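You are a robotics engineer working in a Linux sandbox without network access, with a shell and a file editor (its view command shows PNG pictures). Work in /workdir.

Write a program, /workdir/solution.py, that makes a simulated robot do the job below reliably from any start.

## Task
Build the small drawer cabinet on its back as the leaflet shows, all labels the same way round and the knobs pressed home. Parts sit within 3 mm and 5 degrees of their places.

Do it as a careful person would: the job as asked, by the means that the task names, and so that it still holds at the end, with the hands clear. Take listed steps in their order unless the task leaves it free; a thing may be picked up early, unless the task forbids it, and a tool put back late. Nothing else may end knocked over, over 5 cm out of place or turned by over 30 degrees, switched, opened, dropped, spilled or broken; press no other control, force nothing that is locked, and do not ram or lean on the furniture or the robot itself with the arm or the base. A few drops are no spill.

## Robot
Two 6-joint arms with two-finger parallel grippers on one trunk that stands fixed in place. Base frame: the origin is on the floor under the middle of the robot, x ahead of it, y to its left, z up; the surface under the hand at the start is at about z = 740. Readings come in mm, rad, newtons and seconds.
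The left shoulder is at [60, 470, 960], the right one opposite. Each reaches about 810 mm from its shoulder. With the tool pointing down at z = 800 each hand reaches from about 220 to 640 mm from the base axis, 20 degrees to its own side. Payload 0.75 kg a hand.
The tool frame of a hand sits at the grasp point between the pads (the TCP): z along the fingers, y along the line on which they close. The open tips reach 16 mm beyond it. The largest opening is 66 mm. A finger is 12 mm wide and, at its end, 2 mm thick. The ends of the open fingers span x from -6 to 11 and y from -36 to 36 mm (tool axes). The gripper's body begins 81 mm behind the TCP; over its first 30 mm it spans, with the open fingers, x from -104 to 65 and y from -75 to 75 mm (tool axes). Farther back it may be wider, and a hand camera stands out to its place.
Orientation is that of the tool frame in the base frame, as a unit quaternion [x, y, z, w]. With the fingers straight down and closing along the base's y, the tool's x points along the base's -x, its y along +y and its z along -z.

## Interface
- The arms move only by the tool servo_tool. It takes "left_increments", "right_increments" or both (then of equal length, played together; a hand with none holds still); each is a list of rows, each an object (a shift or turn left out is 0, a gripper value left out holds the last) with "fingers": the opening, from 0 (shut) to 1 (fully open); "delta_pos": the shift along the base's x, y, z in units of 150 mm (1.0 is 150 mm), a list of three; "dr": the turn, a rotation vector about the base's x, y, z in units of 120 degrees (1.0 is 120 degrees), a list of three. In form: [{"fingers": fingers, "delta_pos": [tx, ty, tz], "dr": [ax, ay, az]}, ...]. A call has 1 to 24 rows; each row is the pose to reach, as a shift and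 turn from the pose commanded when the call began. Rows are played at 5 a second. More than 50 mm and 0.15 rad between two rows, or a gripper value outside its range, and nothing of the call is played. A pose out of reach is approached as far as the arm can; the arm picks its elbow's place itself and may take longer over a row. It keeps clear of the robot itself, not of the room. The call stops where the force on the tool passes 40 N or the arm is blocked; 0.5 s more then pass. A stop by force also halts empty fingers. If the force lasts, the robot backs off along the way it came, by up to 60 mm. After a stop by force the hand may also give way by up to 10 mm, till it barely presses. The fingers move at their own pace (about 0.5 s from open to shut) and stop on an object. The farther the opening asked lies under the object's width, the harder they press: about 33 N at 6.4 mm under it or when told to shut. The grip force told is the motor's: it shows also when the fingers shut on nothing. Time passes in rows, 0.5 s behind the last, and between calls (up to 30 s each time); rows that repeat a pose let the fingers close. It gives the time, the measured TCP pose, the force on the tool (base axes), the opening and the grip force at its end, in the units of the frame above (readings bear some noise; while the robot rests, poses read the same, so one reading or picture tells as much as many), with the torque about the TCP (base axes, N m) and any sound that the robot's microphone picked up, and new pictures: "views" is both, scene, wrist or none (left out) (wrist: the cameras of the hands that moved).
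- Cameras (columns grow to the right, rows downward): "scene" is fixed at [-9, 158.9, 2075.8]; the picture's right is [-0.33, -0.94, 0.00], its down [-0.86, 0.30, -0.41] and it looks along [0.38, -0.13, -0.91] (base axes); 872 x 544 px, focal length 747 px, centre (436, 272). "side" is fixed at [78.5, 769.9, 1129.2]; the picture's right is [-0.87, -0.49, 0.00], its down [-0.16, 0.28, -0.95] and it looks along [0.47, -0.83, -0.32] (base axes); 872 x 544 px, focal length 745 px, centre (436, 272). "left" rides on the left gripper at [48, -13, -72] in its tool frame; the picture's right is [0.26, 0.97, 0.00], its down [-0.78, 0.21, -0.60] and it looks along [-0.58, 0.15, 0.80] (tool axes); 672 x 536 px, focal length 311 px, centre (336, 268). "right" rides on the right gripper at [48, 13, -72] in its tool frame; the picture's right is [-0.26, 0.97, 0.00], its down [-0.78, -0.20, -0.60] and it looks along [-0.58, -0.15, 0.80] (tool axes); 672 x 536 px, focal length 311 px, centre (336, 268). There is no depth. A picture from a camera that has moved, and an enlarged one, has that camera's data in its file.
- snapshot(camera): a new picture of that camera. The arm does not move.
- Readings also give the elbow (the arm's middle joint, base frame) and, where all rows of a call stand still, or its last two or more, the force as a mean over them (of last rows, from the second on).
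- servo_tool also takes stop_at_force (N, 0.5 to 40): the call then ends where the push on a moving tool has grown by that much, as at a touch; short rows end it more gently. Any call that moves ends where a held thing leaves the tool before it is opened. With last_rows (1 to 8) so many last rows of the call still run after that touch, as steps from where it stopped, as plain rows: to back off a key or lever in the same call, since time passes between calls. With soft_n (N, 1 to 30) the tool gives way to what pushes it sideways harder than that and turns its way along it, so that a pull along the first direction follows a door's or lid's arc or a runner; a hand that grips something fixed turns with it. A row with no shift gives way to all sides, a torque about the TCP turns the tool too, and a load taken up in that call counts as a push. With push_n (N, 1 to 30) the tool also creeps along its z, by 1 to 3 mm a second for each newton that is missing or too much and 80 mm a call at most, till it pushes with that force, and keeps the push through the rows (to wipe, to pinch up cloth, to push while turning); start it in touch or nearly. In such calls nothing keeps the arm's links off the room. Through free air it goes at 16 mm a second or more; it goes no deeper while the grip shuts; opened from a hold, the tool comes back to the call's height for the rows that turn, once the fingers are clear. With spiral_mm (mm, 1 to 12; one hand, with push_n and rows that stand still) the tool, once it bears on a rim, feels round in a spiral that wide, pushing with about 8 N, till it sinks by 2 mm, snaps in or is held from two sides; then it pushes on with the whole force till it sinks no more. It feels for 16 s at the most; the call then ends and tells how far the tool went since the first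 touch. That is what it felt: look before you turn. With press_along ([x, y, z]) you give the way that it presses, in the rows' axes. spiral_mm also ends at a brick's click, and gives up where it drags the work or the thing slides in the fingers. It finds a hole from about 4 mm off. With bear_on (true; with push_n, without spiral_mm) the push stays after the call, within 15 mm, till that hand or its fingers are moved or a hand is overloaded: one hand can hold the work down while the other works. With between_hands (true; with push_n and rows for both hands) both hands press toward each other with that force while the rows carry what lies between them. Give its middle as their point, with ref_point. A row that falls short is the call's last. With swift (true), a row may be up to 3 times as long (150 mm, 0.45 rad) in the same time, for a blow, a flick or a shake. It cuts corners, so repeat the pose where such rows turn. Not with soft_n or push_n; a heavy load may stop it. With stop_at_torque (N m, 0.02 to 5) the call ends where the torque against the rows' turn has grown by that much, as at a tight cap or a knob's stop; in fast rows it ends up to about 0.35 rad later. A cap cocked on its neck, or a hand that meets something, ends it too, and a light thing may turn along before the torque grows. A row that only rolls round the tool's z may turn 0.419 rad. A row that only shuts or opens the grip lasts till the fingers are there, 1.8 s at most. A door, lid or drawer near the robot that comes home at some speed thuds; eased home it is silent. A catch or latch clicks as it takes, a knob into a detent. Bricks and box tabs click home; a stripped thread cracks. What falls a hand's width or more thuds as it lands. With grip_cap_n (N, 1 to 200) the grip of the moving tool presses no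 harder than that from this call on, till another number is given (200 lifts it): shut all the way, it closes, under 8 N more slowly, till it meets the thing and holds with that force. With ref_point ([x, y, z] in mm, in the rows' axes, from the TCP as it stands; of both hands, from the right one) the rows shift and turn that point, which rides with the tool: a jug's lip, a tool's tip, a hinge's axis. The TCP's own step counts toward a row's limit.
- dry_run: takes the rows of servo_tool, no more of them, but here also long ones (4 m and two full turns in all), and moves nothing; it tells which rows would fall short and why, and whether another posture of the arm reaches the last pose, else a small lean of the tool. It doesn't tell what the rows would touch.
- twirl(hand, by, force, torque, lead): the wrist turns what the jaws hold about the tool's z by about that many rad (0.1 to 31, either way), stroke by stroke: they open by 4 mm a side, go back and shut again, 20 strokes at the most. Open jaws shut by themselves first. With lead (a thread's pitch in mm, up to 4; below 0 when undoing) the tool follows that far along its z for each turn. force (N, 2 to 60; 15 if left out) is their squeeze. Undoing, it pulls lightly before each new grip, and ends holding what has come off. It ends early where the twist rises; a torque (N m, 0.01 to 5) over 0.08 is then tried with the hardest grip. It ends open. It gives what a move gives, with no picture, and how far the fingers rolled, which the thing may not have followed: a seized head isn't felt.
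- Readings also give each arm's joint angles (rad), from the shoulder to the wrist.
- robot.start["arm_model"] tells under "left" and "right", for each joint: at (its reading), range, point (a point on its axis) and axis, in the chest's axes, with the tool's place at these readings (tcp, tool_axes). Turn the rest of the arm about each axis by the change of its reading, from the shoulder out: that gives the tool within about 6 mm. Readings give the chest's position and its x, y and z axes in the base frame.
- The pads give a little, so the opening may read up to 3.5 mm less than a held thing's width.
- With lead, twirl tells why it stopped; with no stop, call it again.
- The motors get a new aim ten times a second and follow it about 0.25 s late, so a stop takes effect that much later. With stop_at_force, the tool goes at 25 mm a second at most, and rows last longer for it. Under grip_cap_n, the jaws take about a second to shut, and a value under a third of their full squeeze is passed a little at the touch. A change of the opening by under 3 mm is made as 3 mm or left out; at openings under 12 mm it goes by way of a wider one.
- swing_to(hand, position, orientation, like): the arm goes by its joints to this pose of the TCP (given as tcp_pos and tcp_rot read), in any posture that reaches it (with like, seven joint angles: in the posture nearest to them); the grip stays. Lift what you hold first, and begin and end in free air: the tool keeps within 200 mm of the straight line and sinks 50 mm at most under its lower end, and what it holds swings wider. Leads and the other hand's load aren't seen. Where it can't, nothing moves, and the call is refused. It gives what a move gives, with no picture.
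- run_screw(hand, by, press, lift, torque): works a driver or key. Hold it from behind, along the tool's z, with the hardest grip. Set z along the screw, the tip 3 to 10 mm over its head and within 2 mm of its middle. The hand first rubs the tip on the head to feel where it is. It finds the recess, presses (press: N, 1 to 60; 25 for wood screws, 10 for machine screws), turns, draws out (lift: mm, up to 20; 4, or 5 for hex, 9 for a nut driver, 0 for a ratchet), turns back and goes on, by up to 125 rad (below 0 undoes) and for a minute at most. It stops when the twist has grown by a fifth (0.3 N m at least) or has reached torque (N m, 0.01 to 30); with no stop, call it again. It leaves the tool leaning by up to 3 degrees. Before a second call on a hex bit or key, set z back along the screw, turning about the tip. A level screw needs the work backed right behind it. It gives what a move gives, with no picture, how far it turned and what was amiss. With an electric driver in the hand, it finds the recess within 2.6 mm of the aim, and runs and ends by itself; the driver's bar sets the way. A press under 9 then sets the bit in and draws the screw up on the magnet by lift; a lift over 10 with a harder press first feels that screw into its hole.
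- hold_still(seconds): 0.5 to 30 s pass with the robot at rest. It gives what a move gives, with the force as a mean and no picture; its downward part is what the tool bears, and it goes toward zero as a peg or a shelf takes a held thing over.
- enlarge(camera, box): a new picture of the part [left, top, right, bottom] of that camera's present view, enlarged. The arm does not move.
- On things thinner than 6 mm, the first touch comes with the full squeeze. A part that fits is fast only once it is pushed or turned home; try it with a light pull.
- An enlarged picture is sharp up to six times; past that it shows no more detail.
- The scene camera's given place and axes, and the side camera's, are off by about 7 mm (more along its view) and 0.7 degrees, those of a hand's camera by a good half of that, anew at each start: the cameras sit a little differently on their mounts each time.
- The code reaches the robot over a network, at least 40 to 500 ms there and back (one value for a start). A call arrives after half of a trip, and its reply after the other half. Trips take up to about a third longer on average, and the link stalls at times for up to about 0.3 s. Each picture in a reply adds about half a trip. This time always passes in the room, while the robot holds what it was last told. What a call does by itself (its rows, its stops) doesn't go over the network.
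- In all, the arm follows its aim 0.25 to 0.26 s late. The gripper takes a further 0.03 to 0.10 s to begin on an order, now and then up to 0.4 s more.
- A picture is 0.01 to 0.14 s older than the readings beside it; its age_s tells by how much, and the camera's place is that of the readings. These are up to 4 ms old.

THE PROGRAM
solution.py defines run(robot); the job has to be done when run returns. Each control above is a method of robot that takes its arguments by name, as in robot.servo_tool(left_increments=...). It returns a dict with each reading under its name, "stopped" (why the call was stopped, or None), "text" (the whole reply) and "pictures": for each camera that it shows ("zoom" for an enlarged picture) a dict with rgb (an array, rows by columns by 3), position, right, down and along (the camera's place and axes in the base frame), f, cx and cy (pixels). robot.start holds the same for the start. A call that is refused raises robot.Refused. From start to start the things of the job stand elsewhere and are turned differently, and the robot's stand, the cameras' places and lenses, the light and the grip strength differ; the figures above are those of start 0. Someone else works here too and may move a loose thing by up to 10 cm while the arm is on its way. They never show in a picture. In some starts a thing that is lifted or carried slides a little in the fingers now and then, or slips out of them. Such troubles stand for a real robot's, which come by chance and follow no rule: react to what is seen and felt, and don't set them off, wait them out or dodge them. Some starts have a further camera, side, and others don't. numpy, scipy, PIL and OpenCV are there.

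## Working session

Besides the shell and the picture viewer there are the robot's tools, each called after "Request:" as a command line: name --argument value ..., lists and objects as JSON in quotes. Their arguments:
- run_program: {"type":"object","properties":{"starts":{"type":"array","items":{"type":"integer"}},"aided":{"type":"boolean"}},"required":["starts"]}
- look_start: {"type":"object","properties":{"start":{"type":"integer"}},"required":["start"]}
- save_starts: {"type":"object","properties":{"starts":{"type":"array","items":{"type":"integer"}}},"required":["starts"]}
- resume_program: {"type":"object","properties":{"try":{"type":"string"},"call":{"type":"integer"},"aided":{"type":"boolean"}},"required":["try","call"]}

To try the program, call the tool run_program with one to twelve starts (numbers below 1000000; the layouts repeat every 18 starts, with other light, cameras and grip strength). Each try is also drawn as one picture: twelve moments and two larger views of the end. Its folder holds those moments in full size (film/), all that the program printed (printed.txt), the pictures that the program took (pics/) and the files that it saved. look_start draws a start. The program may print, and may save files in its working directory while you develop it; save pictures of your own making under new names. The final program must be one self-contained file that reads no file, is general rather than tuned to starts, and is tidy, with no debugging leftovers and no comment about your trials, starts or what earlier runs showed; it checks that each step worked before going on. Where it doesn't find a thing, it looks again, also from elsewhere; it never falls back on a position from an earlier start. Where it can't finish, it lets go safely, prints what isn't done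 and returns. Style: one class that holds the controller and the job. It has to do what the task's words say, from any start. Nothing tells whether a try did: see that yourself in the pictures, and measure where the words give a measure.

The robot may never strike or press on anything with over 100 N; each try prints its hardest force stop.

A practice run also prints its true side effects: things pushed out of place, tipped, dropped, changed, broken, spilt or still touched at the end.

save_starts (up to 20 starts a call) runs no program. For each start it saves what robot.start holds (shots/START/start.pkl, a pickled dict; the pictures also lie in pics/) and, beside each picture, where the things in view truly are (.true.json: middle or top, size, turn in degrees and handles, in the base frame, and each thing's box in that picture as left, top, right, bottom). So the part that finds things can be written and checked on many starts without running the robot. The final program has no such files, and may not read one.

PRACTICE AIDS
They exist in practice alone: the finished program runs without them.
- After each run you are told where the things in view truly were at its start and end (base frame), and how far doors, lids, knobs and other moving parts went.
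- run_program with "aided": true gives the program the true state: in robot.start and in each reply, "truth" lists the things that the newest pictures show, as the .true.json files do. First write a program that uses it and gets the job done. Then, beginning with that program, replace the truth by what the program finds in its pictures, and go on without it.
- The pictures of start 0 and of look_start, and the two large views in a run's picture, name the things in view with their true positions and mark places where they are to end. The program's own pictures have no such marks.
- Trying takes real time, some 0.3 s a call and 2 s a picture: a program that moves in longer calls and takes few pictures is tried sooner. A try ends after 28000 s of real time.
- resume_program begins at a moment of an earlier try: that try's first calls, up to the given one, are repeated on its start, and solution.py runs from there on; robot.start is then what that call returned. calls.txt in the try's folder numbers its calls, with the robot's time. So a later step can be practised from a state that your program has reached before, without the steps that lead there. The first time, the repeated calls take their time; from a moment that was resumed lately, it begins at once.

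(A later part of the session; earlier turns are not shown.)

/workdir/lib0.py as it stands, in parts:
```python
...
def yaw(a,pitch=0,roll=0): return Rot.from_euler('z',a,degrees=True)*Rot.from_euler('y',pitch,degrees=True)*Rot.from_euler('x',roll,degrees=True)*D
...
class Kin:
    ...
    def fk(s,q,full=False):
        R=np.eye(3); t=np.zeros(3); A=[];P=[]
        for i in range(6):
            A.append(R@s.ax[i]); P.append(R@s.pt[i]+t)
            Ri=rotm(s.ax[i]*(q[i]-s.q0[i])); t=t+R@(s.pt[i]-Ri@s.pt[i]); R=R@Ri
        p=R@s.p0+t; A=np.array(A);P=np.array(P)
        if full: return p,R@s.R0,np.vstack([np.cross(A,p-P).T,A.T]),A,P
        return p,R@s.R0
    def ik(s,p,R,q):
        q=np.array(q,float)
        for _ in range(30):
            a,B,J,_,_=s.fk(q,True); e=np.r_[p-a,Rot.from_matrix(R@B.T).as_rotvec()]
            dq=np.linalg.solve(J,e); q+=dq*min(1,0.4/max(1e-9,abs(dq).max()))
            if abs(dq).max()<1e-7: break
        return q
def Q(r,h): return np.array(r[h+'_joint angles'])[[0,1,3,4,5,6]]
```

```bash
cd /workdir && cat vis0.py && cat vis1.py
```

```text
import numpy as np, cv2, pickle
from scipy.spatial.transform import Rotation as Rot
def pose(R=None,p=None):
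    T=np.eye(4)
    if R is not None: T[:3,:3]=R
    if p is not None: T[:3,3]=p
    return T
def inv(T): return pose(T[:3,:3].T,-T[:3,:3].T@T[:3,3])
def rotv(w): return cv2.Rodrigues(np.array(w,float))[0]
def logr(R): return Rot.from_matrix(R).as_rotvec()
def twist(x): return pose(rotv(x[3:]),x[:3])
def untwist(T): return np.r_[T[:3,3],logr(T[:3,:3])]
def apply(T,P): return np.asarray(P,float)@T[:3,:3].T+T[:3,3]
def flat(x,y,z,a): return pose(rotv([0,0,a]),[x,y,z])
class View:
    def __init__(s,pic,rgb=None):
        s.rgb=np.asarray(pic['rgb'] if rgb is None else rgb)
        s.img=cv2.GaussianBlur(s.rgb.astype(np.float32),(0,0),0.7)
        s.f,s.cx,s.cy=pic['f'],pic['cx']-0.5,pic['cy']-0.5
        s.told=pose(Rot.from_matrix(np.array([pic['right'],pic['down'],pic['along']]).T).as_matrix(),pic['position'])
        s.T=s.told.copy(); s.mask=None
    def pix(s,C): return C[...,:2]/np.maximum(C[...,2:],1e-3)*s.f+[s.cx,s.cy]
    def project(s,P): return s.pix(apply(inv(s.T),P))
    def ray(s,uv):
        uv=np.asarray(uv,float); return np.concatenate([(uv-[s.cx,s.cy])/s.f,np.ones(uv.shape[:-1]+(1,))],-1)@s.T[:3,:3].T
    def onz(s,uv,z):
        d=s.ray(uv); return s.T[:3,3]+d*((z-s.T[2,3])/d[...,2:])
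class Shape:
    """boxes (lo,hi) hide; edges (a,b,inward or None)"""
    def __init__(s,boxes,edges,step=4):
        s.boxes=np.array(boxes,float); s.edges=edges
        P=[];Tn=[];In=[];Id=[]
        for k,(a,b,i) in enumerate(edges):
            a=np.array(a,float);b=np.array(b,float);L=np.linalg.norm(b-a); n=max(2,int(L/step))
            t=(np.arange(n)+0.5)/n; m=min(1.0,L/4)/L; t=m+t*(1-2*m)
            P.append(a+t[:,None]*(b-a));Tn+= [(b-a)/L]*n; In+=[np.zeros(3) if i is None else np.array(i,float)]*n; Id+=[k]*n
        s.P=np.vstack(P);s.Tn=np.array(Tn);s.In=np.array(In);s.Id=np.array(Id)
def rect(x0,x1,y0,y1,z,sg):
    f=lambda v:None if sg==0 else np.array(v)*sg
    return [((x0,y0,z),(x1,y0,z),f((0,1,0))),((x0,y1,z),(x1,y1,z),f((0,-1,0))),((x0,y0,z),(x0,y1,z),f((1,0,0))),((x1,y0,z),(x1,y1,z),f((-1,0,0)))]
def posts(xs,ys,z0,z1): return [((x,y,z0),(x,y,z1),None) for x in xs for y in ys]
def hidden(eye,P,bodies):
    out=np.zeros(len(P),bool)
    for sh,T in bodies:
        Ti=inv(T); o=apply(Ti,eye); d=apply(Ti,P)-o; d[np.abs(d)<1e-9]=1e-9
        a=(sh.boxes[:,0]+0.12-o)[:,None]/d; b=(sh.boxes[:,1]-0.12-o)[:,None]/d
        lo=np.minimum(a,b).max(2); hi=np.maximum(a,b).min(2)
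        out|=((lo<hi)&(lo<1)&(hi>0)).any(0)
    return out
def samples(view,sh,T,bodies,reach):
    P=apply(T,sh.P); Ci=inv(view.T); C=apply(Ci,P); uv=view.pix(C); H,W=view.rgb.shape[:2]
    ok=(C[:,2]>10)&(uv[:,0]>3)&(uv[:,0]<W-4)&(uv[:,1]>3)&(uv[:,1]<H-4)
    ok[ok]=~hidden(view.T[:3,3],P[ok],bodies)
    if view.mask is not None: ok[ok]=view.mask[uv[ok,1].astype(int),uv[ok,0].astype(int)]==0
    idx=np.nonzero(ok)[0]; C=C[idx]; uv=uv[idx]; Rc=(Ci@T)[:3,:3]
    if len(idx)==0: return None
    t=view.pix(C+0.1*sh.Tn[idx]@Rc.T)-uv; t/=np.linalg.norm(t,axis=1)[:,None]+1e-12
    n=t[:,::-1]*[1,-1]; sg=np.sign(((view.pix(C+0.1*sh.In[idx]@Rc.T)-uv)*n).sum(1))
    k=np.arange(-reach-1,reach+2)
    prof=0
    for o in (-1.5,0,1.5):
        g=(uv[:,None]+k[None,:,None]*n[:,None]+o*t[:,None]).astype(np.float32)
        prof=prof+cv2.remap(view.img,g[...,0],g[...,1],cv2.INTER_LINEAR,borderMode=cv2.BORDER_REPLICATE)/3
    d=(prof[:,2:]-prof[:,:-2])/2
    G=np.where(sg[:,None]!=0,np.maximum(d.mean(2)*sg[:,None],0),np.sqrt((d**2).mean(2)))
    pk=np.zeros(G.shape,bool); pk[:,1:-1]=(G[:,1:-1]>=G[:,:-2])&(G[:,1:-1]>G[:,2:])&(G[:,1:-1]>3)
    den=np.roll(G,1,1)-2*G+np.roll(G,-1,1); off=k[1:-1]+np.where(pk,0.5*(np.roll(G,1,1)-np.roll(G,-1,1))/np.minimum(den,-1e-6),0)
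    strength=np.where(pk,G/(G+10),0)
    K=G.shape[1]; ar=np.arange(K)
    le=np.maximum.accumulate(np.where(pk,ar,-999),1); ri=np.minimum.accumulate(np.where(pk,ar,999)[:,::-1],1)[:,::-1]
    near=np.clip(np.where(ar-le<=ri-ar,le,ri),0,K-1)
    dC=np.c_[n*view.f/C[:,2:],-(n*C[:,:2]).sum(1)*view.f/C[:,2]**2]
    return dict(idx=idx,C=C,uv=uv,n=n,dC=dC,Rc=Rc,off=np.take_along_axis(off,near,1),w=np.take_along_axis(strength,near,1),reach=reach)
def solve(J,off,w,reach,info,x0,starts,widths):
    X=starts.copy(); N=np.arange(len(J))
    for c in widths:
        d=X@J.T; k=np.clip(np.rint(d).astype(int)+reach,0,2*reach)
        r=off[N,k]-d; ww=w[N,k]*np.maximum(0,1-(r/c)**2)**2/(c*c/4+0.25)
        A=np.einsum('hn,ni,nj->hij',ww,J,J,optimize=True)+info
        X=X+np.linalg.solve(A,((ww*r)@J+(x0-X)@info)[...,None])[...,0]
    d=X@J.T; k=np.clip(np.rint(d).astype(int)+reach,0,2*reach); r=off[N,k]-d
    sc=(w[N,k]*np.maximum(0,1-(r/c)**2)).sum(1)-0.5*np.einsum('hi,ij,hj->h',X-x0,info,X-x0)
    b=sc.argmax(); return X[b],A[b],r[b],w[N,k[b]],sc[b]
rng=np.random.default_rng(0)
def fitcam(view,bodies,sig=(6,0.04),reach=40):
    T0=view.T.copy(); info=np.diag([1/sig[0]**2]*3+[1/sig[1]**2]*3)
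    for it,(rc,nh,widths) in enumerate([(reach,300,(12,8,6,4,3,3)),(10,40,(4,3,2,2)),(4,1,(2,1.5,1.5)),(4,1,(1.5,1.5))]):
        S=[samples(view,sh,T,bodies,rc) for sh,T in bodies]; ss=[s for s in S if s]
        J=np.vstack([-np.c_[s['dC'],np.cross(s['C'],s['dC'])] for s in ss]); x0=untwist(inv(view.T)@T0)
        st=rng.normal(size=(nh,6))*np.repeat(sig,3)*(1 if it==0 else 0.2); st[0]=0
        x,A,r,w,sc=solve(J,np.vstack([s['off'] for s in ss]),np.vstack([s['w'] for s in ss]),rc,info,x0,st,widths)
        view.T=view.T@twist(x)
    return S,r,w,A
def draw(view,bodies,scale=1):
    im=cv2.resize(view.rgb.astype(np.uint8),None,fx=scale,fy=scale,interpolation=cv2.INTER_CUBIC)
    for sh,T in bodies:
        s=samples(view,sh,T,bodies,3)
        if s:
            for p in s['uv']: cv2.circle(im,(int(((p[0]+.5)*scale-.5)*16),int(((p[1]+.5)*scale-.5)*16)),16,(255,0,255),-1,cv2.LINE_AA,4)
    return im
def save(name,ims,nc=2):
    h=max(i.shape[0] for i in ims);w=max(i.shape[1] for i in ims); W=np.zeros((h*((len(ims)+nc-1)//nc),w*nc,3),np.uint8)
    for k,i in enumerate(ims): W[(k//nc)*h:(k//nc)*h+i.shape[0],(k%nc)*w:(k%nc)*w+i.shape[1]]=i
    cv2.imwrite(name,W[...,::-1])
def board(gx=94.5,gw=10,gl=180,gd=8):
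    e=rect(-111,111,-99,99,12,1)
    for s in(-1,1): e+=rect(s*gx-gw/2,s*gx+gw/2,-gl/2,gl/2,12,-1)
    return Shape([[(-111,-99,0),(111,99,12)]],e)
from vis0 import *
from types import SimpleNamespace as NS
def body(shape,L,parent=None,sig=None,name=''):
    return NS(shape=shape,L=L.copy(),parent=parent,sig=sig,name=name)
def world(b): return b.L if b.parent is None else world(b.parent)@b.L
def under(b,a):
    while b is not None:
        if b is a: return True
        b=b.parent
    return False
def fit(views,bodies,free,plan,extra=()):
    """views have .node; free: list of (node,sigma6)"""
    M=[n.L.copy() for n,_ in free]; sig=np.concatenate([np.array(s,float) for _,s in free]); on=sig>0
    info=np.diag(1/sig[on]**2)
    for it,(rc,nh,spread,widths) in enumerate(plan):
        Js=[];S=[]
        occ=[(b.shape,world(b)) for b in list(bodies)+list(extra)]
        for v in views:
            v.T=world(v.node); Ci=inv(v.T)
            for b in bodies:
                s=samples(v,b.shape,world(b),occ,rc)
                if not s: continue
                J=np.zeros((len(s['C']),6*len(free)))
                for k,(n,_) in enumerate(free):
                    sg=under(b,n)-under(v.node,n)
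                    if sg:
                        A=Ci@world(n); J[:,6*k:6*k+6]=sg*np.c_[s['dC']@A[:3,:3],np.cross(s['C']-A[:3,3],s['dC'])@A[:3,:3]]
                s['b']=b;s['v']=v; Js.append(J[:,on]);S.append(s)
        x0=np.concatenate([untwist(inv(n.L)@m) for (n,_),m in zip(free,M)])[on]
        st=rng.normal(size=(nh,on.sum()))*sig[on]*spread; st[0]=0
        x,A,r,w,sc=solve(np.vstack(Js),np.vstack([s['off'] for s in S]),np.vstack([s['w'] for s in S]),rc,info,x0,st,widths)
        X=np.zeros(len(sig));X[on]=x
        for k,(n,_) in enumerate(free): n.L=n.L@twist(X[6*k:6*k+6])
    for v in views: v.T=world(v.node)
    o=0
    for s in S: s['r']=r[o:o+len(s['C'])]; s['wt']=w[o:o+len(s['C'])]; o+=len(s['C'])
    return S,A
WIDE=[(40,300,1,(12,8,6,4,3,3)),(10,40,.2,(4,3,2,2)),(4,1,0,(2,1.5,1.5)),(4,1,0,(1.5,1.5))]
NEAR=[(10,40,.7,(4,3,2,2)),(4,1,0,(2,1.5,1.5)),(4,1,0,(1.5,1.5))]
def panel(L=187,t=6,H=88,slot=0,sw=7.5,sd=44):
    a=L/2;b=t/2
    if slot==1:
        e=rect(-a,-sw/2,-b,b,H,1)+rect(sw/2,a,-b,b,H,1)+posts((-sw/2,sw/2),(-b,b),H-sd,H)+[((-sw/2,y,H-sd),(sw/2,y,H-sd),None) for y in(-b,b)]
        bx=[[(-a,-b,0),(-sw/2,b,H)],[(sw/2,-b,0),(a,b,H)],[(-a,-b,0),(a,b,H-sd)]]
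    elif slot==-1:
        e=rect(-a,a,-b,b,H,1)+posts((-sw/2,sw/2),(-b,b),0,sd)+[((-sw/2,y,sd),(sw/2,y,sd),None) for y in(-b,b)]
        bx=[[(-a,-b,0),(-sw/2,b,H)],[(sw/2,-b,0),(a,b,H)],[(-a,-b,sd),(a,b,H)]]
    else:
        e=rect(-a,a,-b,b,H,1); bx=[[(-a,-b,0),(a,b,H)]]
    e+=posts((-a,a),(-b,b),0,H)+rect(-a,a,-b,b,0,0)[:2]
    return Shape(bx,e,3)
def side(L=178,t=9,H=96,hs=(-81,-27,27,81),hw=7,hd=4,z0=0):
    a=L/2;b=t/2; xs=[-a]+[h+s*hw/2 for h in hs for s in(-1,1)]+[a]
    bx=[[(-a,-b,0),(a,b-hd,H)]]; e=rect(-a,a,-b,b,H,1); e=[e[0],e[2],e[3]]+posts((-a,a),(-b,b),0,H)
    for i in range(5):
        x0,x1=xs[2*i],xs[2*i+1]; bx.append([(x0,-b,0),(x1,b,H)]); e.append(((x0,b,H),(x1,b,H),(0,-1,0)))
    for h in hs:
        e.append(((h-hw/2,b-hd,H),(h+hw/2,b-hd,H),(0,-1,0)))
        for s in(-1,1): e+=[((h+s*hw/2,b-hd,H),(h+s*hw/2,b,H),(s,0,0)),((h+s*hw/2,b,z0),(h+s*hw/2,b,H),(s,0,0))]
    e+=rect(-a,a,-b,b,0,0)[:2]
    return Shape(bx,e,3)
def edge_offsets(SS,shape,lim=2.5,minn=6):
    out=[]
    for k,(a,b,i) in enumerate(shape.edges):
        A=[];r=[]
        for s in SS:
            if s['b'].shape is not shape: continue
            m=(shape.Id[s['idx']]==k)&(abs(s['r'])<lim)&(s['wt']>0.4)
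            A.append(s['dC'][m]@s['Rc']); r.append(s['r'][m])
        A=np.vstack(A);r=np.concatenate(r)
        if len(r)<minn: continue
        H=A.T@A+np.eye(3)*0.02*np.trace(A.T@A); d=np.linalg.solve(H,A.T@r)
        print(k,np.round(a,1),np.round(b,1),'n',len(r),'shift',d.round(2),'rms',np.std(r-A@d).round(2))
def drawv(v,bodies,scale=1): return draw(v,[(b.shape,world(b)) for b in bodies],scale)
```

View /workdir/start0/pics/000_scene.png

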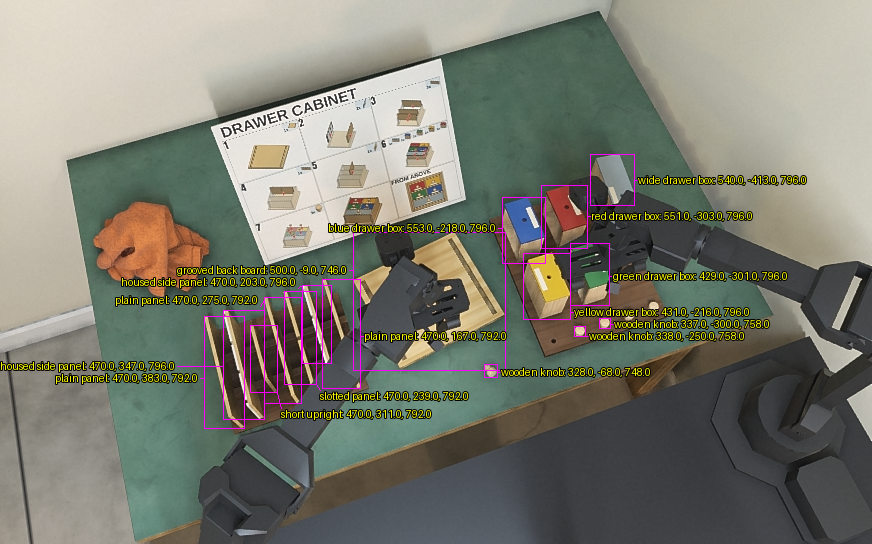

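```bash
cd /workdir && cat mont.py && python mont.py v/a.png 2 0.9 start0/pics/000_side.png start0/pics/000_left.png start0/pics/000_right.png && ls runs runs/008_start3 runs/009* && cat solution.py | tail -60 && cat an7.py
```

```text
import sys
from PIL import Image
out=sys.argv[1]; nc=int(sys.argv[2]); sc=float(sys.argv[3]); fs=sys.argv[4:]
ims=[Image.open(f).convert('RGB') for f in fs]
w=int(max(i.size[0] for i in ims)*sc); h=int(max(i.size[1] for i in ims)*sc)
W=Image.new('RGB',(w*nc,h*((len(ims)+nc-1)//nc)))
for k,i in enumerate(ims):
    W.paste(i.resize((int(i.size[0]*sc),int(i.size[1]*sc)),Image.LANCZOS),((k%nc)*w,(k//nc)*h))
W.save(out)
runs:
002_start13
004_start0
005_start0
006_start11
007_start11
008_start3
009_start0

runs/008_start3:
calls.txt
film
film.png
imgs.pkl
log.pkl
pics
printed.txt
solution.py
start.pkl

runs/009_start0:
calls.txt
film
film.png
log.pkl
pics
printed.txt
solution.py
start.pkl
        p=np.array(p,float)
        p0,R0=s.cmd[h]; d=p-p0; w=(R*R0.inv()).as_rotvec()
        n=int(max(1,np.ceil(np.linalg.norm(d)/step),np.ceil(np.linalg.norm(w)/0.14)))
        if n+hold>24:
            s.move(h,p0+d/2,Rot.from_rotvec(w/2)*R0,hold=0,step=step,tag='via')
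            return s.move(h,p,R,views,f,hold,step,tag,verbose,**kw)
        rows=[dict(delta_pos=list(d*min(i,n)/n/150),dr=list(w*min(i,n)/n/np.radians(120))) for i in range(1,n+1+hold)]
        if f is not None:
            for r in rows: r['fingers']=f
        r=s.robot.servo_tool(**{h+'_increments':rows},views=views,**kw)
        s.cmd[h]=(p,R); s.rec(r,tag)
        e=(Rot.from_quat(r[h+'_tcp_rot'])*R.inv()).as_rotvec()
        if verbose or r['stopped']: print(h,'err',np.round(np.array(r[h+'_tcp_pos'])-p,1),np.degrees(e).round(2),r[h+'_contact_force'],r['stopped'],r['clock'])
        return r
    def zoom(s,pic,cam,P,rad):
        P=np.array(P,float)-pic['position']; z=P@pic['along']; u=pic['cx']+pic['f']*(P@pic['right'])/z; v=pic['cy']+pic['f']*(P@pic['down'])/z
        H,W=pic['rgb'].shape[:2]; a=pic['f']*rad/z; b=a*H/W
        u=np.clip(u,a,W-a); v=np.clip(v,b,H-b)
        r=s.robot.enlarge(camera=cam,box=[int(u-a),int(v-b),int(u+a),int(v+b)]); s.rec(r,'zoom'); return r
def rotm(w):
    return Rot.from_rotvec(w).as_matrix()
class Kin:
    def __init__(s,m,chest=(0,0,960)):
        keep=[0,1,3,4,5,6]
        s.q0=np.array(m['at'])[keep]; s.pt=np.array(m['point'])[keep]+chest; s.ax=np.array(m['axis'])[keep]; s.ax/=np.linalg.norm(s.ax,axis=1)[:,None]
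        s.rng=np.array(m['range'])[keep]
        s.p0=np.array(m['tcp'])+chest; s.R0=Rot.from_matrix(np.array(m['tool_axes']).T).as_matrix()
    def fk(s,q,full=False):
        R=np.eye(3); t=np.zeros(3); A=[];P=[]
        for i in range(6):
            A.append(R@s.ax[i]); P.append(R@s.pt[i]+t)
            Ri=rotm(s.ax[i]*(q[i]-s.q0[i])); t=t+R@(s.pt[i]-Ri@s.pt[i]); R=R@Ri
        p=R@s.p0+t; A=np.array(A);P=np.array(P)
        if full: return p,R@s.R0,np.vstack([np.cross(A,p-P).T,A.T]),A,P
        return p,R@s.R0
    def ik(s,p,R,q):
        q=np.array(q,float)
        for _ in range(30):
            a,B,J,_,_=s.fk(q,True); e=np.r_[p-a,Rot.from_matrix(R@B.T).as_rotvec()]
            dq=np.linalg.solve(J,e); q+=dq*min(1,0.4/max(1e-9,abs(dq).max()))
            if abs(dq).max()<1e-7: break
        return q
def Q(r,h): return np.array(r[h+'_joint angles'])[[0,1,3,4,5,6]]
def run(robot):
    d=Dev(robot)
    pickle.dump({k:v for k,v in robot.start.items() if k!='pictures'},open('start.pkl','wb'))
    d.move('right',[300,-480,1000],D)
    p=robot.start['pictures']['side']; P=np.array([400,150,1000.]); v=P-p['position']; az=np.degrees(np.arctan2(v[1],v[0]))
    for a,f in ((az,1),(az+90,1),(az+90,0),(az,0)):
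        d.move('left',P,yaw(a),f=f,hold=4)
        d.zoom(p,'side',P+[0,0,100],200)
    d.move('left',[300,480,1000],D)
    for P,R in (([330,-240,880],yaw(0)),([430,-120,860],yaw(-80,-20)),([330,-150,820],yaw(-45,-30)),([450,-280,900],yaw(40,10))):
        d.move('right',[P[0],P[1],920],R); r=d.move('right',P,R,views='wrist'); p=r['pictures']['right']
        d.zoom(p,'right',[[338,-250,764],[553,-218,800],[338,-250,760],[429,-301,840]][len([e for e in d.log if e['tag']=='zoom'])-4],[25,75,30,60][len([e for e in d.log if e['tag']=='zoom'])-4])
        d.move('right',[P[0],P[1],920],R)
    d.move('right',[300,-480,1000],D)
    p=robot.start['pictures']['side']
    d.zoom(p,'side',[553,-218,796],90); d.zoom(p,'side',[328,-68,748],60)
    d.save()
from vis1 import *
from lib0 import Kin,Q
from scipy.optimize import least_squares
np.set_printoptions(linewidth=220,suppress=True,precision=2)
R='runs/008_start3/'; st=pickle.load(open(R+'start.pkl','rb')); rows=pickle.load(open('rows.pkl','rb'))
for h in('left','right'):
    K=Kin(st['arm_model'][h]); rr=[r for r in rows if r['h']==h and r['tag'] in('rand','base')]
    M=twist(np.array([untwist(inv(r['Tt'])@r['told']) for r in rows if r['h']==h]).mean(0)); print(M.round(4))
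    for r in rr:
        T=r['told']@inv(M); r['qq']=K.ik(T[:3,3],T[:3,:3],r['q']); p,Rm,J,A,P=K.fk(r['qq'],True)
        # gravity torques from point masses
        pts=[(0.5*(P[1]+P[2]),0.8,1),(0.5*(P[2]+P[4]),0.9,2),(P[4]+0.4*(p-P[4]),0.8,4)]
        r['g']=np.array([sum(np.cross(c-P[j],[0,0,-9.81*m])@A[j] for c,m,k in pts if k>=j)/1000 for j in range(6)])
        r['tau']=J.T@np.r_[r['F'][:3]/1000,r['F'][3:]]; r['qc']=K.ik(r['cmd'][:3,3],r['cmd'][:3,:3],r['q'])
    print((np.array([r['qq']-r['q'] for r in rr])*1000).std(0), np.array([r['g'] for r in rr]).mean(0), np.array([r['g'] for r in rr]).std(0))
    def run(use):
        def res(x,show=False):
            out=[];E=[]
            for r in rr:
                q=r['qq']+x[:6]+x[12:18]*r['g']*use[0]+x[18:24]*np.sign(r['qc']-r['qq'])*use[1]+use[2]*x[30:36]*(r['qq']-rr[0]['qq'])
                p,Rm=K.fk(q); W=twist(x[24:30]*[1,1,use[3],use[3],use[3],1]); W=pose(p=[400,0,740])@W@pose(p=[-400,0,-740])
                T=W@pose(Rm,p)@M@twist(x[6:12]); e=untwist(inv(r['T'])@T)
                C=np.linalg.inv(r['A'])*0.25+np.diag([.2**2]*3+[.001**2]*3); out.append(np.linalg.solve(np.linalg.cholesky(C),e)); E.append(np.r_[e[:3],e[3:]*1000])
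            if show: return np.array(E),np.array(out)
            return np.r_[np.concatenate(out),x/np.r_[[.03]*6,[3]*3,[.01]*3,[.01]*6,[.005]*6,[.5,.5,3,.01,.01,.006],[.01]*6]]
        s=least_squares(res,np.zeros(36),x_scale='jac'); E,o=res(s.x,True); x=s.x
        print(h,use,'rms',E.std(0),'chi',np.sqrt((o**2).mean()).round(2)); print('   b',x[:6]*1000,'m',x[6:9],x[9:12]*1000,'c',x[12:18]*1000,'bl',x[18:24]*1000,'W',x[24:27],x[27:30]*1000,'sc',x[30:]*1000)
    for use in[(0,0,0,0),(1,0,0,0),(1,1,0,0),(1,0,1,0),(1,1,1,1)]: run(use)
```

View /workdir/v/a.png

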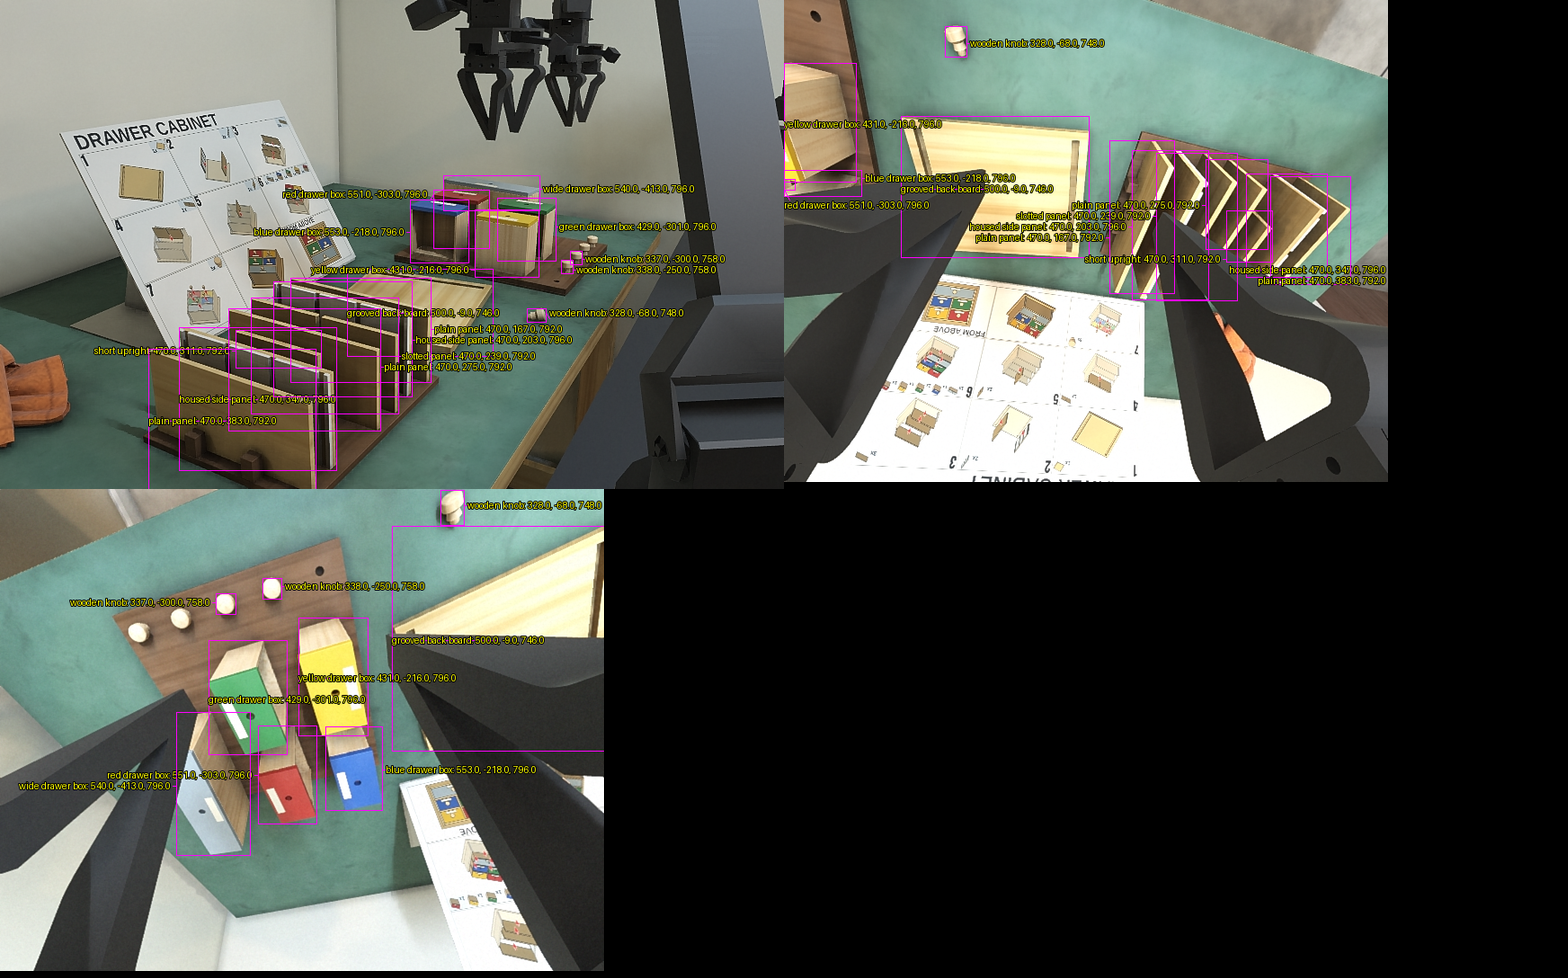

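```bash
cd /workdir
python - <<'EOF'
import pickle,numpy as np
np.set_printoptions(precision=3,suppress=True,linewidth=200)
st=pickle.load(open('runs/008_start3/start.pkl','rb'))
for h in('left','right'):
    for k,v in st['arm_model'][h].items(): print(h,k,np.array(v).tolist() if k!='about' else v)
print([k for k in st])
print([k for k in st['arm_model']])
EOF
cat lib0.py > solution.py; cat >> solution.py <<'EOF'
def run(robot):
    np.set_printoptions(precision=1,suppress=True,linewidth=200)
    st=robot.start; h='left'; K=Kin(st['arm_model'][h]); L=[]
    def est(r):
        q=Q(r,h); p,R,J,_,_=K.fk(q,True); e=np.r_[np.array(r[h+'_tcp_pos'])-p,(Rot.from_quat(r[h+'_tcp_rot'])*Rot.from_matrix(R).inv()).as_rotvec()]
        W=np.diag([1/.1]*3+[1/.001]*3); A=np.vstack([W@J,np.eye(6)/.001]); return q+np.linalg.lstsq(A,np.r_[W@e,np.zeros(6)],rcond=None)[0]
    S={}
    def swing(p,R):
        r=robot.swing_to(hand=h,position=list(p),orientation=list(R.as_quat())); S['q']=K.ik(np.array(p,float),R.as_matrix(),Q(r,h)); note('swing',r); print(r['text'][:200]); return r
    def note(tag,r):
        q=est(r); L.append(dict(tag=tag,qc=S['q'].copy(),q=q,t=r['clock'],F=r[h+'_contact_force'],stop=r['stopped']))
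    def play(qs,tag,**kw):
        p0,R0=K.fk(S['q']); rows=[]
        for q in qs:
            p,R=K.fk(q); rows.append(dict(delta_pos=list((p-p0)/150),dr=list(Rot.from_matrix(R@R0.T).as_rotvec()/np.radians(120))))
        r=robot.servo_tool(**{h+'_increments':rows},**kw); S['q']=np.array(qs[-1]); note(tag,r); return r
    def line(a,b,n): return [a+(b-a)*(i+1)/n for i in range(n)]
    R=yaw(-70,-15); P=np.array([350,40,930.])
    swing(P,R); q0=S['q'].copy(); rng=np.random.default_rng(0)
    note('still',robot.hold_still(seconds=1)); note('still',robot.hold_still(seconds=3))
    for n,amp in((1,.04),(4,.04),(12,.04)):
        for k in range(6):
            d=rng.choice([-1,1],6)*amp; play(line(S['q'],q0+d,2),'out'); play(line(S['q'],q0,n),'in%d'%n)
    Dd=np.array([4,13,8,5,5,5])*1e-3
    for per in(1,2):
        for k in range(5):
            d=rng.choice([-1,1],6)*.04; play(line(S['q'],q0+d,2),'out')
            m=22//per; qs=[q0+(-1)**i*Dd*(3 if per==1 else 2)*(1-i/m*0.8) for i in range(m) for _ in range(per)]+[q0]
            play(qs,'dither%d'%per)
    for k in range(10):
        s=np.r_[rng.uniform(-1.5,1.5,2),0]
        up=K.ik(P+s+[0,0,25],R.as_matrix(),q0)+np.array([1,0,0,1,0,1])*.02; dn=K.ik(P+s,R.as_matrix(),q0)
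        play(line(S['q'],up,2)+[up],'up'); play(line(up,dn,6),'down')
    for k in range(14):
        play([K.ik(P-[0,0,k+1],R.as_matrix(),q0)],'step')
    for k in range(3):
        swing(P+[0,100,50],yaw(0)); swing(P,R)
    pickle.dump(L,open('log.pkl','wb')); pickle.dump(st['arm_model'],open('am.pkl','wb'))
EOF
```

```text
left at [1.08856, 0.49306, 0.00017, 0.9156, -0.00087, 1.75249, 1.08333]
left range [[-3.05433, 3.05433], [-1.81514, 1.22173], [0.0, 0.0], [0.03491, 3.10669], [-3.05433, 3.05433], [-1.8326, 2.19911], [-3.05433, 3.05433]]
left point [[60.0, 470.0, -48.1], [60.0, 470.0, 0.0], [60.0, 470.0, 0.0], [150.2, 297.7, 236.1], [241.7, 122.9, 268.4], [287.5, 35.4, 284.5], [286.6, 37.3, 179.8]]
left axis [[0.0, 0.0, -1.0], [0.886, 0.4638, 0.0], [0.0, 0.0, 0.0], [0.886, 0.4638, 0.0], [-0.4577, 0.8743, -0.1615], [0.8859, 0.4639, 0.0009], [0.0083, -0.0176, 0.9998]]
left slides [False, False, False, False, False, False, False]
left tcp [285.9, 38.9, 84.8]
left tool_axes [[-1.0, 0.0042, 0.0075], [0.0043, 0.9998, 0.0176], [-0.0075, 0.0176, -0.9998]]
right at [0.17401, 0.07365, 0.0, 1.73311, -0.00209, 1.35001, 0.17087]
right range [[-3.05433, 3.05433], [-1.81514, 1.22173], [0.0, 0.0], [0.03491, 3.10669], [-3.05433, 3.05433], [-1.8326, 2.19911], [-3.05433, 3.05433]]
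right point [[60.0, -470.0, -48.0], [60.0, -470.0, 0.0], [60.0, -470.0, 0.0], [140.3, -455.9, 294.8], [331.8, -422.2, 248.0], [427.5, -405.4, 224.7], [426.0, -405.9, 119.9]]
right axis [[0.0, 0.0, 1.0], [-0.173, 0.9849, 0.0], [0.0, 0.0, 0.0], [-0.173, 0.9849, 0.0], [0.9576, 0.1683, -0.2338], [-0.1735, 0.9848, -0.002], [-0.0146, -0.0046, -0.9999]]
right slides [False, False, False, False, False, False, False]
right tcp [424.7, -406.3, 24.9]
right tool_axes [[-0.9999, -0.0026, 0.0139], [-0.0027, 1.0, -0.0045], [-0.0138, -0.0046, -0.9999]]
['stopped', 'text', 'clock', 'left_tcp_pos', 'left_tcp_rot', 'left_contact_force', 'left_torque', 'left_opening', 'left_finger_force', 'left_joint angles', 'left_elbow', 'right_tcp_pos', 'right_tcp_rot', 'right_contact_force', 'right_torque', 'right_opening', 'right_finger_force', 'right_joint angles', 'right_elbow', 'chest position', 'chest axes', 'truth', 'arm_model']
['left', 'right']
```

Request:
run_program --starts '[0]'

```text
start 0: the program crashed; ended at 23 s after 15 calls; force stops 0; side effects: none; picture: runs/010_start0/film.png
truly, at the start (base frame, mm): grooved back board middle [500.0, -9.0, 746.0], turned -81.0 degrees; housed side panel middle [470.0, 347.0, 796.0], turned 0.0 degrees; housed side panel middle [470.0, 203.0, 796.0], turned 0.0 degrees; slotted panel middle [470.0, 239.0, 792.0], turned 0.0 degrees; short upright middle [470.0, 311.0, 792.0], turned 0.0 degrees; plain panel middle [470.0, 383.0, 792.0], turned 0.0 degrees; plain panel middle [470.0, 275.0, 792.0], turned 0.0 degrees; plain panel middle [470.0, 167.0, 792.0], turned 0.0 degrees; red drawer box middle [551.0, -303.0, 796.0], turned -1.0 degrees; yellow drawer box middle [431.0, -216.0, 796.0], turned 179.0 degrees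; green drawer box middle [429.0, -301.0, 796.0], turned -1.0 degrees; blue drawer box middle [553.0, -218.0, 796.0], turned -1.0 degrees; wide drawer box middle [540.0, -413.0, 796.0], turned 173.0 degrees; wooden knob middle [328.0, -68.0, 748.0], turned 19.0 degrees; wooden knob middle [338.0, -250.0, 758.0], turned 89.0 degrees; wooden knob middle [337.0, -300.0, 758.0], turned 89.0 degrees
truly, at the end (base frame, mm): grooved back board middle [500.0, -9.0, 746.0], turned -81.0 degrees; housed side panel middle [470.0, 347.0, 796.0], turned 0.0 degrees; housed side panel middle [470.0, 203.0, 796.0], turned 0.0 degrees; slotted panel middle [470.0, 239.0, 792.0], turned 0.0 degrees; short upright middle [470.0, 311.0, 792.0], turned 0.0 degrees; plain panel middle [470.0, 383.0, 792.0], turned 0.0 degrees; plain panel middle [470.0, 275.0, 792.0], turned 0.0 degrees; plain panel middle [470.0, 167.0, 792.0], turned 0.0 degrees; red drawer box middle [551.0, -303.0, 796.0], turned -1.0 degrees; yellow drawer box middle [431.0, -216.0, 796.0], turned 179.0 degrees; green drawer box middle [429.0, -301.0, 796.0], turned -1.0 degrees; blue drawer box middle [553.0, -218.0, 796.0], turned -1.0 degrees; wide drawer box middle [540.0, -413.0, 796.0], turned 173.0 degrees; wooden knob middle [328.0, -68.0, 748.0], turned 19.0 degrees; wooden knob middle [338.0, -250.0, 758.0], turned 89.0 degrees; wooden knob middle [337.0, -300.0, 758.0], turned 89.0 degrees
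clock: 1.9
left_tcp_pos: [347.7, 41.3, 910.9]
left_tcp_rot: [0.57, 0.814, -0.067, 0.086]
left_contact_force: [6.7, -9.1, -1.1]
left_torque: [0.16, 0.01, -0.01]
left_opening: 66.0
left_finger_force: 0.
Traceback (most recent call last):
  File "solution.py", line 81, in run
    d=rng.choice([-1,1],6)*amp; play(line(S['q'],q0+d,2),'out'); play(line(S['q'],q0,n),'in%d'%n)
                                                                 ~~~~^^^^^^^^^^^^^^^^^^^^^^^^^^^^
  File "solution.py", line 74, in play
    r=robot.servo_tool(**{h+'_increments':rows},**kw); S['q']=np.array(qs[-1]); note(tag,r); return r
Refused: row 1 steps farther than a row can; nothing moved
```

```bash
cd /workdir && sed -i 's/((1,.04),(4,.04),(12,.04))/((2,.04),(5,.04),(14,.04))/; s/(3 if per==1 else 2)/(2.5 if per==1 else 2)/' solution.py && python - <<'EOF'
s=open('solution.py').read()
s=s.replace("play(qs,'dither%d'%per)","play(line(S['q'],qs[0],2),'pre'); play(qs,'dither%d'%per)")
open('solution.py','w').write(s)
EOF
```

```text
(no output)
```

Request:
run_program --starts '[0]'

```text
start 0: the program crashed; ended at 78 s after 42 calls; force stops 0; side effects: none; picture: runs/011_start0/film.png
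truly, at the start (base frame, mm): grooved back board middle [500.0, -9.0, 746.0], turned -81.0 degrees; housed side panel middle [470.0, 347.0, 796.0], turned 0.0 degrees; housed side panel middle [470.0, 203.0, 796.0], turned 0.0 degrees; slotted panel middle [470.0, 239.0, 792.0], turned 0.0 degrees; short upright middle [470.0, 311.0, 792.0], turned 0.0 degrees; plain panel middle [470.0, 383.0, 792.0], turned 0.0 degrees; plain panel middle [470.0, 275.0, 792.0], turned 0.0 degrees; plain panel middle [470.0, 167.0, 792.0], turned 0.0 degrees; red drawer box middle [551.0, -303.0, 796.0], turned -1.0 degrees; yellow drawer box middle [431.0, -216.0, 796.0], turned 179.0 degrees; green drawer box middle [429.0, -301.0, 796.0], turned -1.0 degrees; blue drawer box middle [553.0, -218.0, 796.0], turned -1.0 degrees; wide drawer box middle [540.0, -413.0, 796.0], turned 173.0 degrees; wooden knob middle [328.0, -68.0, 748.0], turned 19.0 degrees; wooden knob middle [338.0, -250.0, 758.0], turned 89.0 degrees; wooden knob middle [337.0, -300.0, 758.0], turned 89.0 degrees
truly, at the end (base frame, mm): grooved back board middle [500.0, -9.0, 746.0], turned -81.0 degrees; housed side panel middle [470.0, 347.0, 796.0], turned 0.0 degrees; housed side panel middle [470.0, 203.0, 796.0], turned 0.0 degrees; slotted panel middle [470.0, 239.0, 792.0], turned 0.0 degrees; short upright middle [470.0, 311.0, 792.0], turned 0.0 degrees; plain panel middle [470.0, 383.0, 792.0], turned 0.0 degrees; plain panel middle [470.0, 275.0, 792.0], turned 0.0 degrees; plain panel middle [470.0, 167.0, 792.0], turned 0.0 degrees; red drawer box middle [551.0, -303.0, 796.0], turned -1.0 degrees; yellow drawer box middle [431.0, -216.0, 796.0], turned 179.0 degrees; green drawer box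 middle [429.0, -301.0, 796.0], turned -1.0 degrees; blue drawer box middle [553.0, -218.0, 796.0], turned -1.0 degrees; wide drawer box middle [540.0, -413.0, 796.0], turned 173.0 degrees; wooden knob middle [328.0, -68.0, 748.0], turned 19.0 degrees; wooden knob middle [338.0, -250.0, 758.0], turned 89.0 degrees; wooden knob middle [337.0, -300.0, 758.0], turned 89.0 degrees
clock: 1.9
left_tcp_pos: [347.7, 41.3, 910.9]
left_tcp_rot: [0.57, 0.814, -0.067, 0.086]
left_contact_force: [6.7, -9.1, -1.1]
left_torque: [0.16, 0.01, -0.01]
left_opening: 66.0
left_finger_force: 0.
Traceback (most recent call last):
  File "solution.py", line 87, in run
    play(line(S['q'],qs[0],2),'pre'); play(qs,'dither%d'%per)
                                      ~~~~^^^^^^^^^^^^^^^^^^^
  File "solution.py", line 74, in play
    r=robot.servo_tool(**{h+'_increments':rows},**kw); S['q']=np.array(qs[-1]); note(tag,r); return r
Refused: row 2 steps farther than a row can; nothing moved
```

```bash
cd /workdir && sed -i "s/Dd=np.array(\[4,13,8,5,5,5\])/Dd=np.array([4,13,-8,5,5,5])/" solution.py
```

```text
(no output)
```

Request:
run_program --starts '[0]'

```text
start 0: the program ran to its end; ended at 222 s after 109 calls; force stops 0; side effects: none; picture: runs/012_start0/film.png
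truly, at the start (base frame, mm): grooved back board middle [500.0, -9.0, 746.0], turned -81.0 degrees; housed side panel middle [470.0, 347.0, 796.0], turned 0.0 degrees; housed side panel middle [470.0, 203.0, 796.0], turned 0.0 degrees; slotted panel middle [470.0, 239.0, 792.0], turned 0.0 degrees; short upright middle [470.0, 311.0, 792.0], turned 0.0 degrees; plain panel middle [470.0, 383.0, 792.0], turned 0.0 degrees; plain panel middle [470.0, 275.0, 792.0], turned 0.0 degrees; plain panel middle [470.0, 167.0, 792.0], turned 0.0 degrees; red drawer box middle [551.0, -303.0, 796.0], turned -1.0 degrees; yellow drawer box middle [431.0, -216.0, 796.0], turned 179.0 degrees; green drawer box middle [429.0, -301.0, 796.0], turned -1.0 degrees; blue drawer box middle [553.0, -218.0, 796.0], turned -1.0 degrees; wide drawer box middle [540.0, -413.0, 796.0], turned 173.0 degrees; wooden knob middle [328.0, -68.0, 748.0], turned 19.0 degrees; wooden knob middle [338.0, -250.0, 758.0], turned 89.0 degrees; wooden knob middle [337.0, -300.0, 758.0], turned 89.0 degrees
truly, at the end (base frame, mm): grooved back board middle [500.0, -9.0, 746.0], turned -81.0 degrees; housed side panel middle [470.0, 347.0, 796.0], turned 0.0 degrees; housed side panel middle [470.0, 203.0, 796.0], turned 0.0 degrees; slotted panel middle [470.0, 239.0, 792.0], turned 0.0 degrees; short upright middle [470.0, 311.0, 792.0], turned 0.0 degrees; plain panel middle [470.0, 383.0, 792.0], turned 0.0 degrees; plain panel middle [470.0, 275.0, 792.0], turned 0.0 degrees; plain panel middle [470.0, 167.0, 792.0], turned 0.0 degrees; red drawer box middle [551.0, -303.0, 796.0], turned -1.0 degrees; yellow drawer box middle [431.0, -216.0, 796.0], turned 179.0 degrees; green drawer box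 middle [429.0, -301.0, 796.0], turned -1.0 degrees; blue drawer box middle [553.0, -218.0, 796.0], turned -1.0 degrees; wide drawer box middle [540.0, -413.0, 796.0], turned 173.0 degrees; wooden knob middle [328.0, -68.0, 748.0], turned 19.0 degrees; wooden knob middle [338.0, -250.0, 758.0], turned 89.0 degrees; wooden knob middle [337.0, -300.0, 758.0], turned 89.0 degrees
clock: 1.9
left_tcp_pos: [347.7, 41.3, 910.9]
left_tcp_rot: [0.57, 0.814, -0.067, 0.086]
left_contact_force: [6.7, -9.1, -1.1]
left_torque: [0.16, 0.01, -0.01]
left_opening: 66.0
left_finger_force: 0.
clock: 211.7
left_tcp_pos: [349.2, 139.4, 965.7]
left_tcp_rot: [0.003, 1.0, 0.01, -0.012]
left_contact_force: [4.6, -5.2, 0.4]
left_torque: [-0.15, -0.1, 0.03]
left_opening: 66.0
left_finger_force: 0.
clock: 213.7
left_tcp_pos: [348.2, 44.3, 922.5]
left_tcp_rot: [0.566, 0.816, -0.07, 0.096]
left_contact_force: [-3.6, 4.3, 0.7]
left_torque: [0.15, 0.04, -0.01]
left_opening: 66.0
left_finger_force: 0
clock: 215.7
left_tcp_pos: [349.3, 138.3, 966.0]
left_tcp_rot: [0.004, 1.0, 0.01, -0.012]
left_contact_force: [6.6, -7.4, -0.7]
left_torque: [-0.16, -0.07, 0.03]
left_opening: 66.0
left_finger_force: 
clock: 217.7
left_tcp_pos: [347.4, 44.8, 922.0]
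left_tcp_rot: [0.569, 0.814, -0.07, 0.096]
left_contact_force: [-4.8, 5.3, -0.5]
left_torque: [0.19, 0.03, -0.02]
left_opening: 66.0
left_finger_force: 
clock: 219.6
left_tcp_pos: [349.1, 138.5, 965.9]
left_tcp_rot: [0.004, 1.0, 0.012, -0.01]
left_contact_force: [6.1, -6.5, -0.8]
left_torque: [-0.1, -0.06, -0.01]
left_opening: 66.0
left_finger_force: 
clock: 221.6
left_tcp_pos: [347.7, 45.3, 922.1]
left_tcp_rot: [0.566, 0.816, -0.069, 0.094]
left_contact_force: [-4.1, 5.6, -0.4]
left_torque: [0.17, 0.02, -0.05]
left_opening: 66.0
left_finger_force:
```

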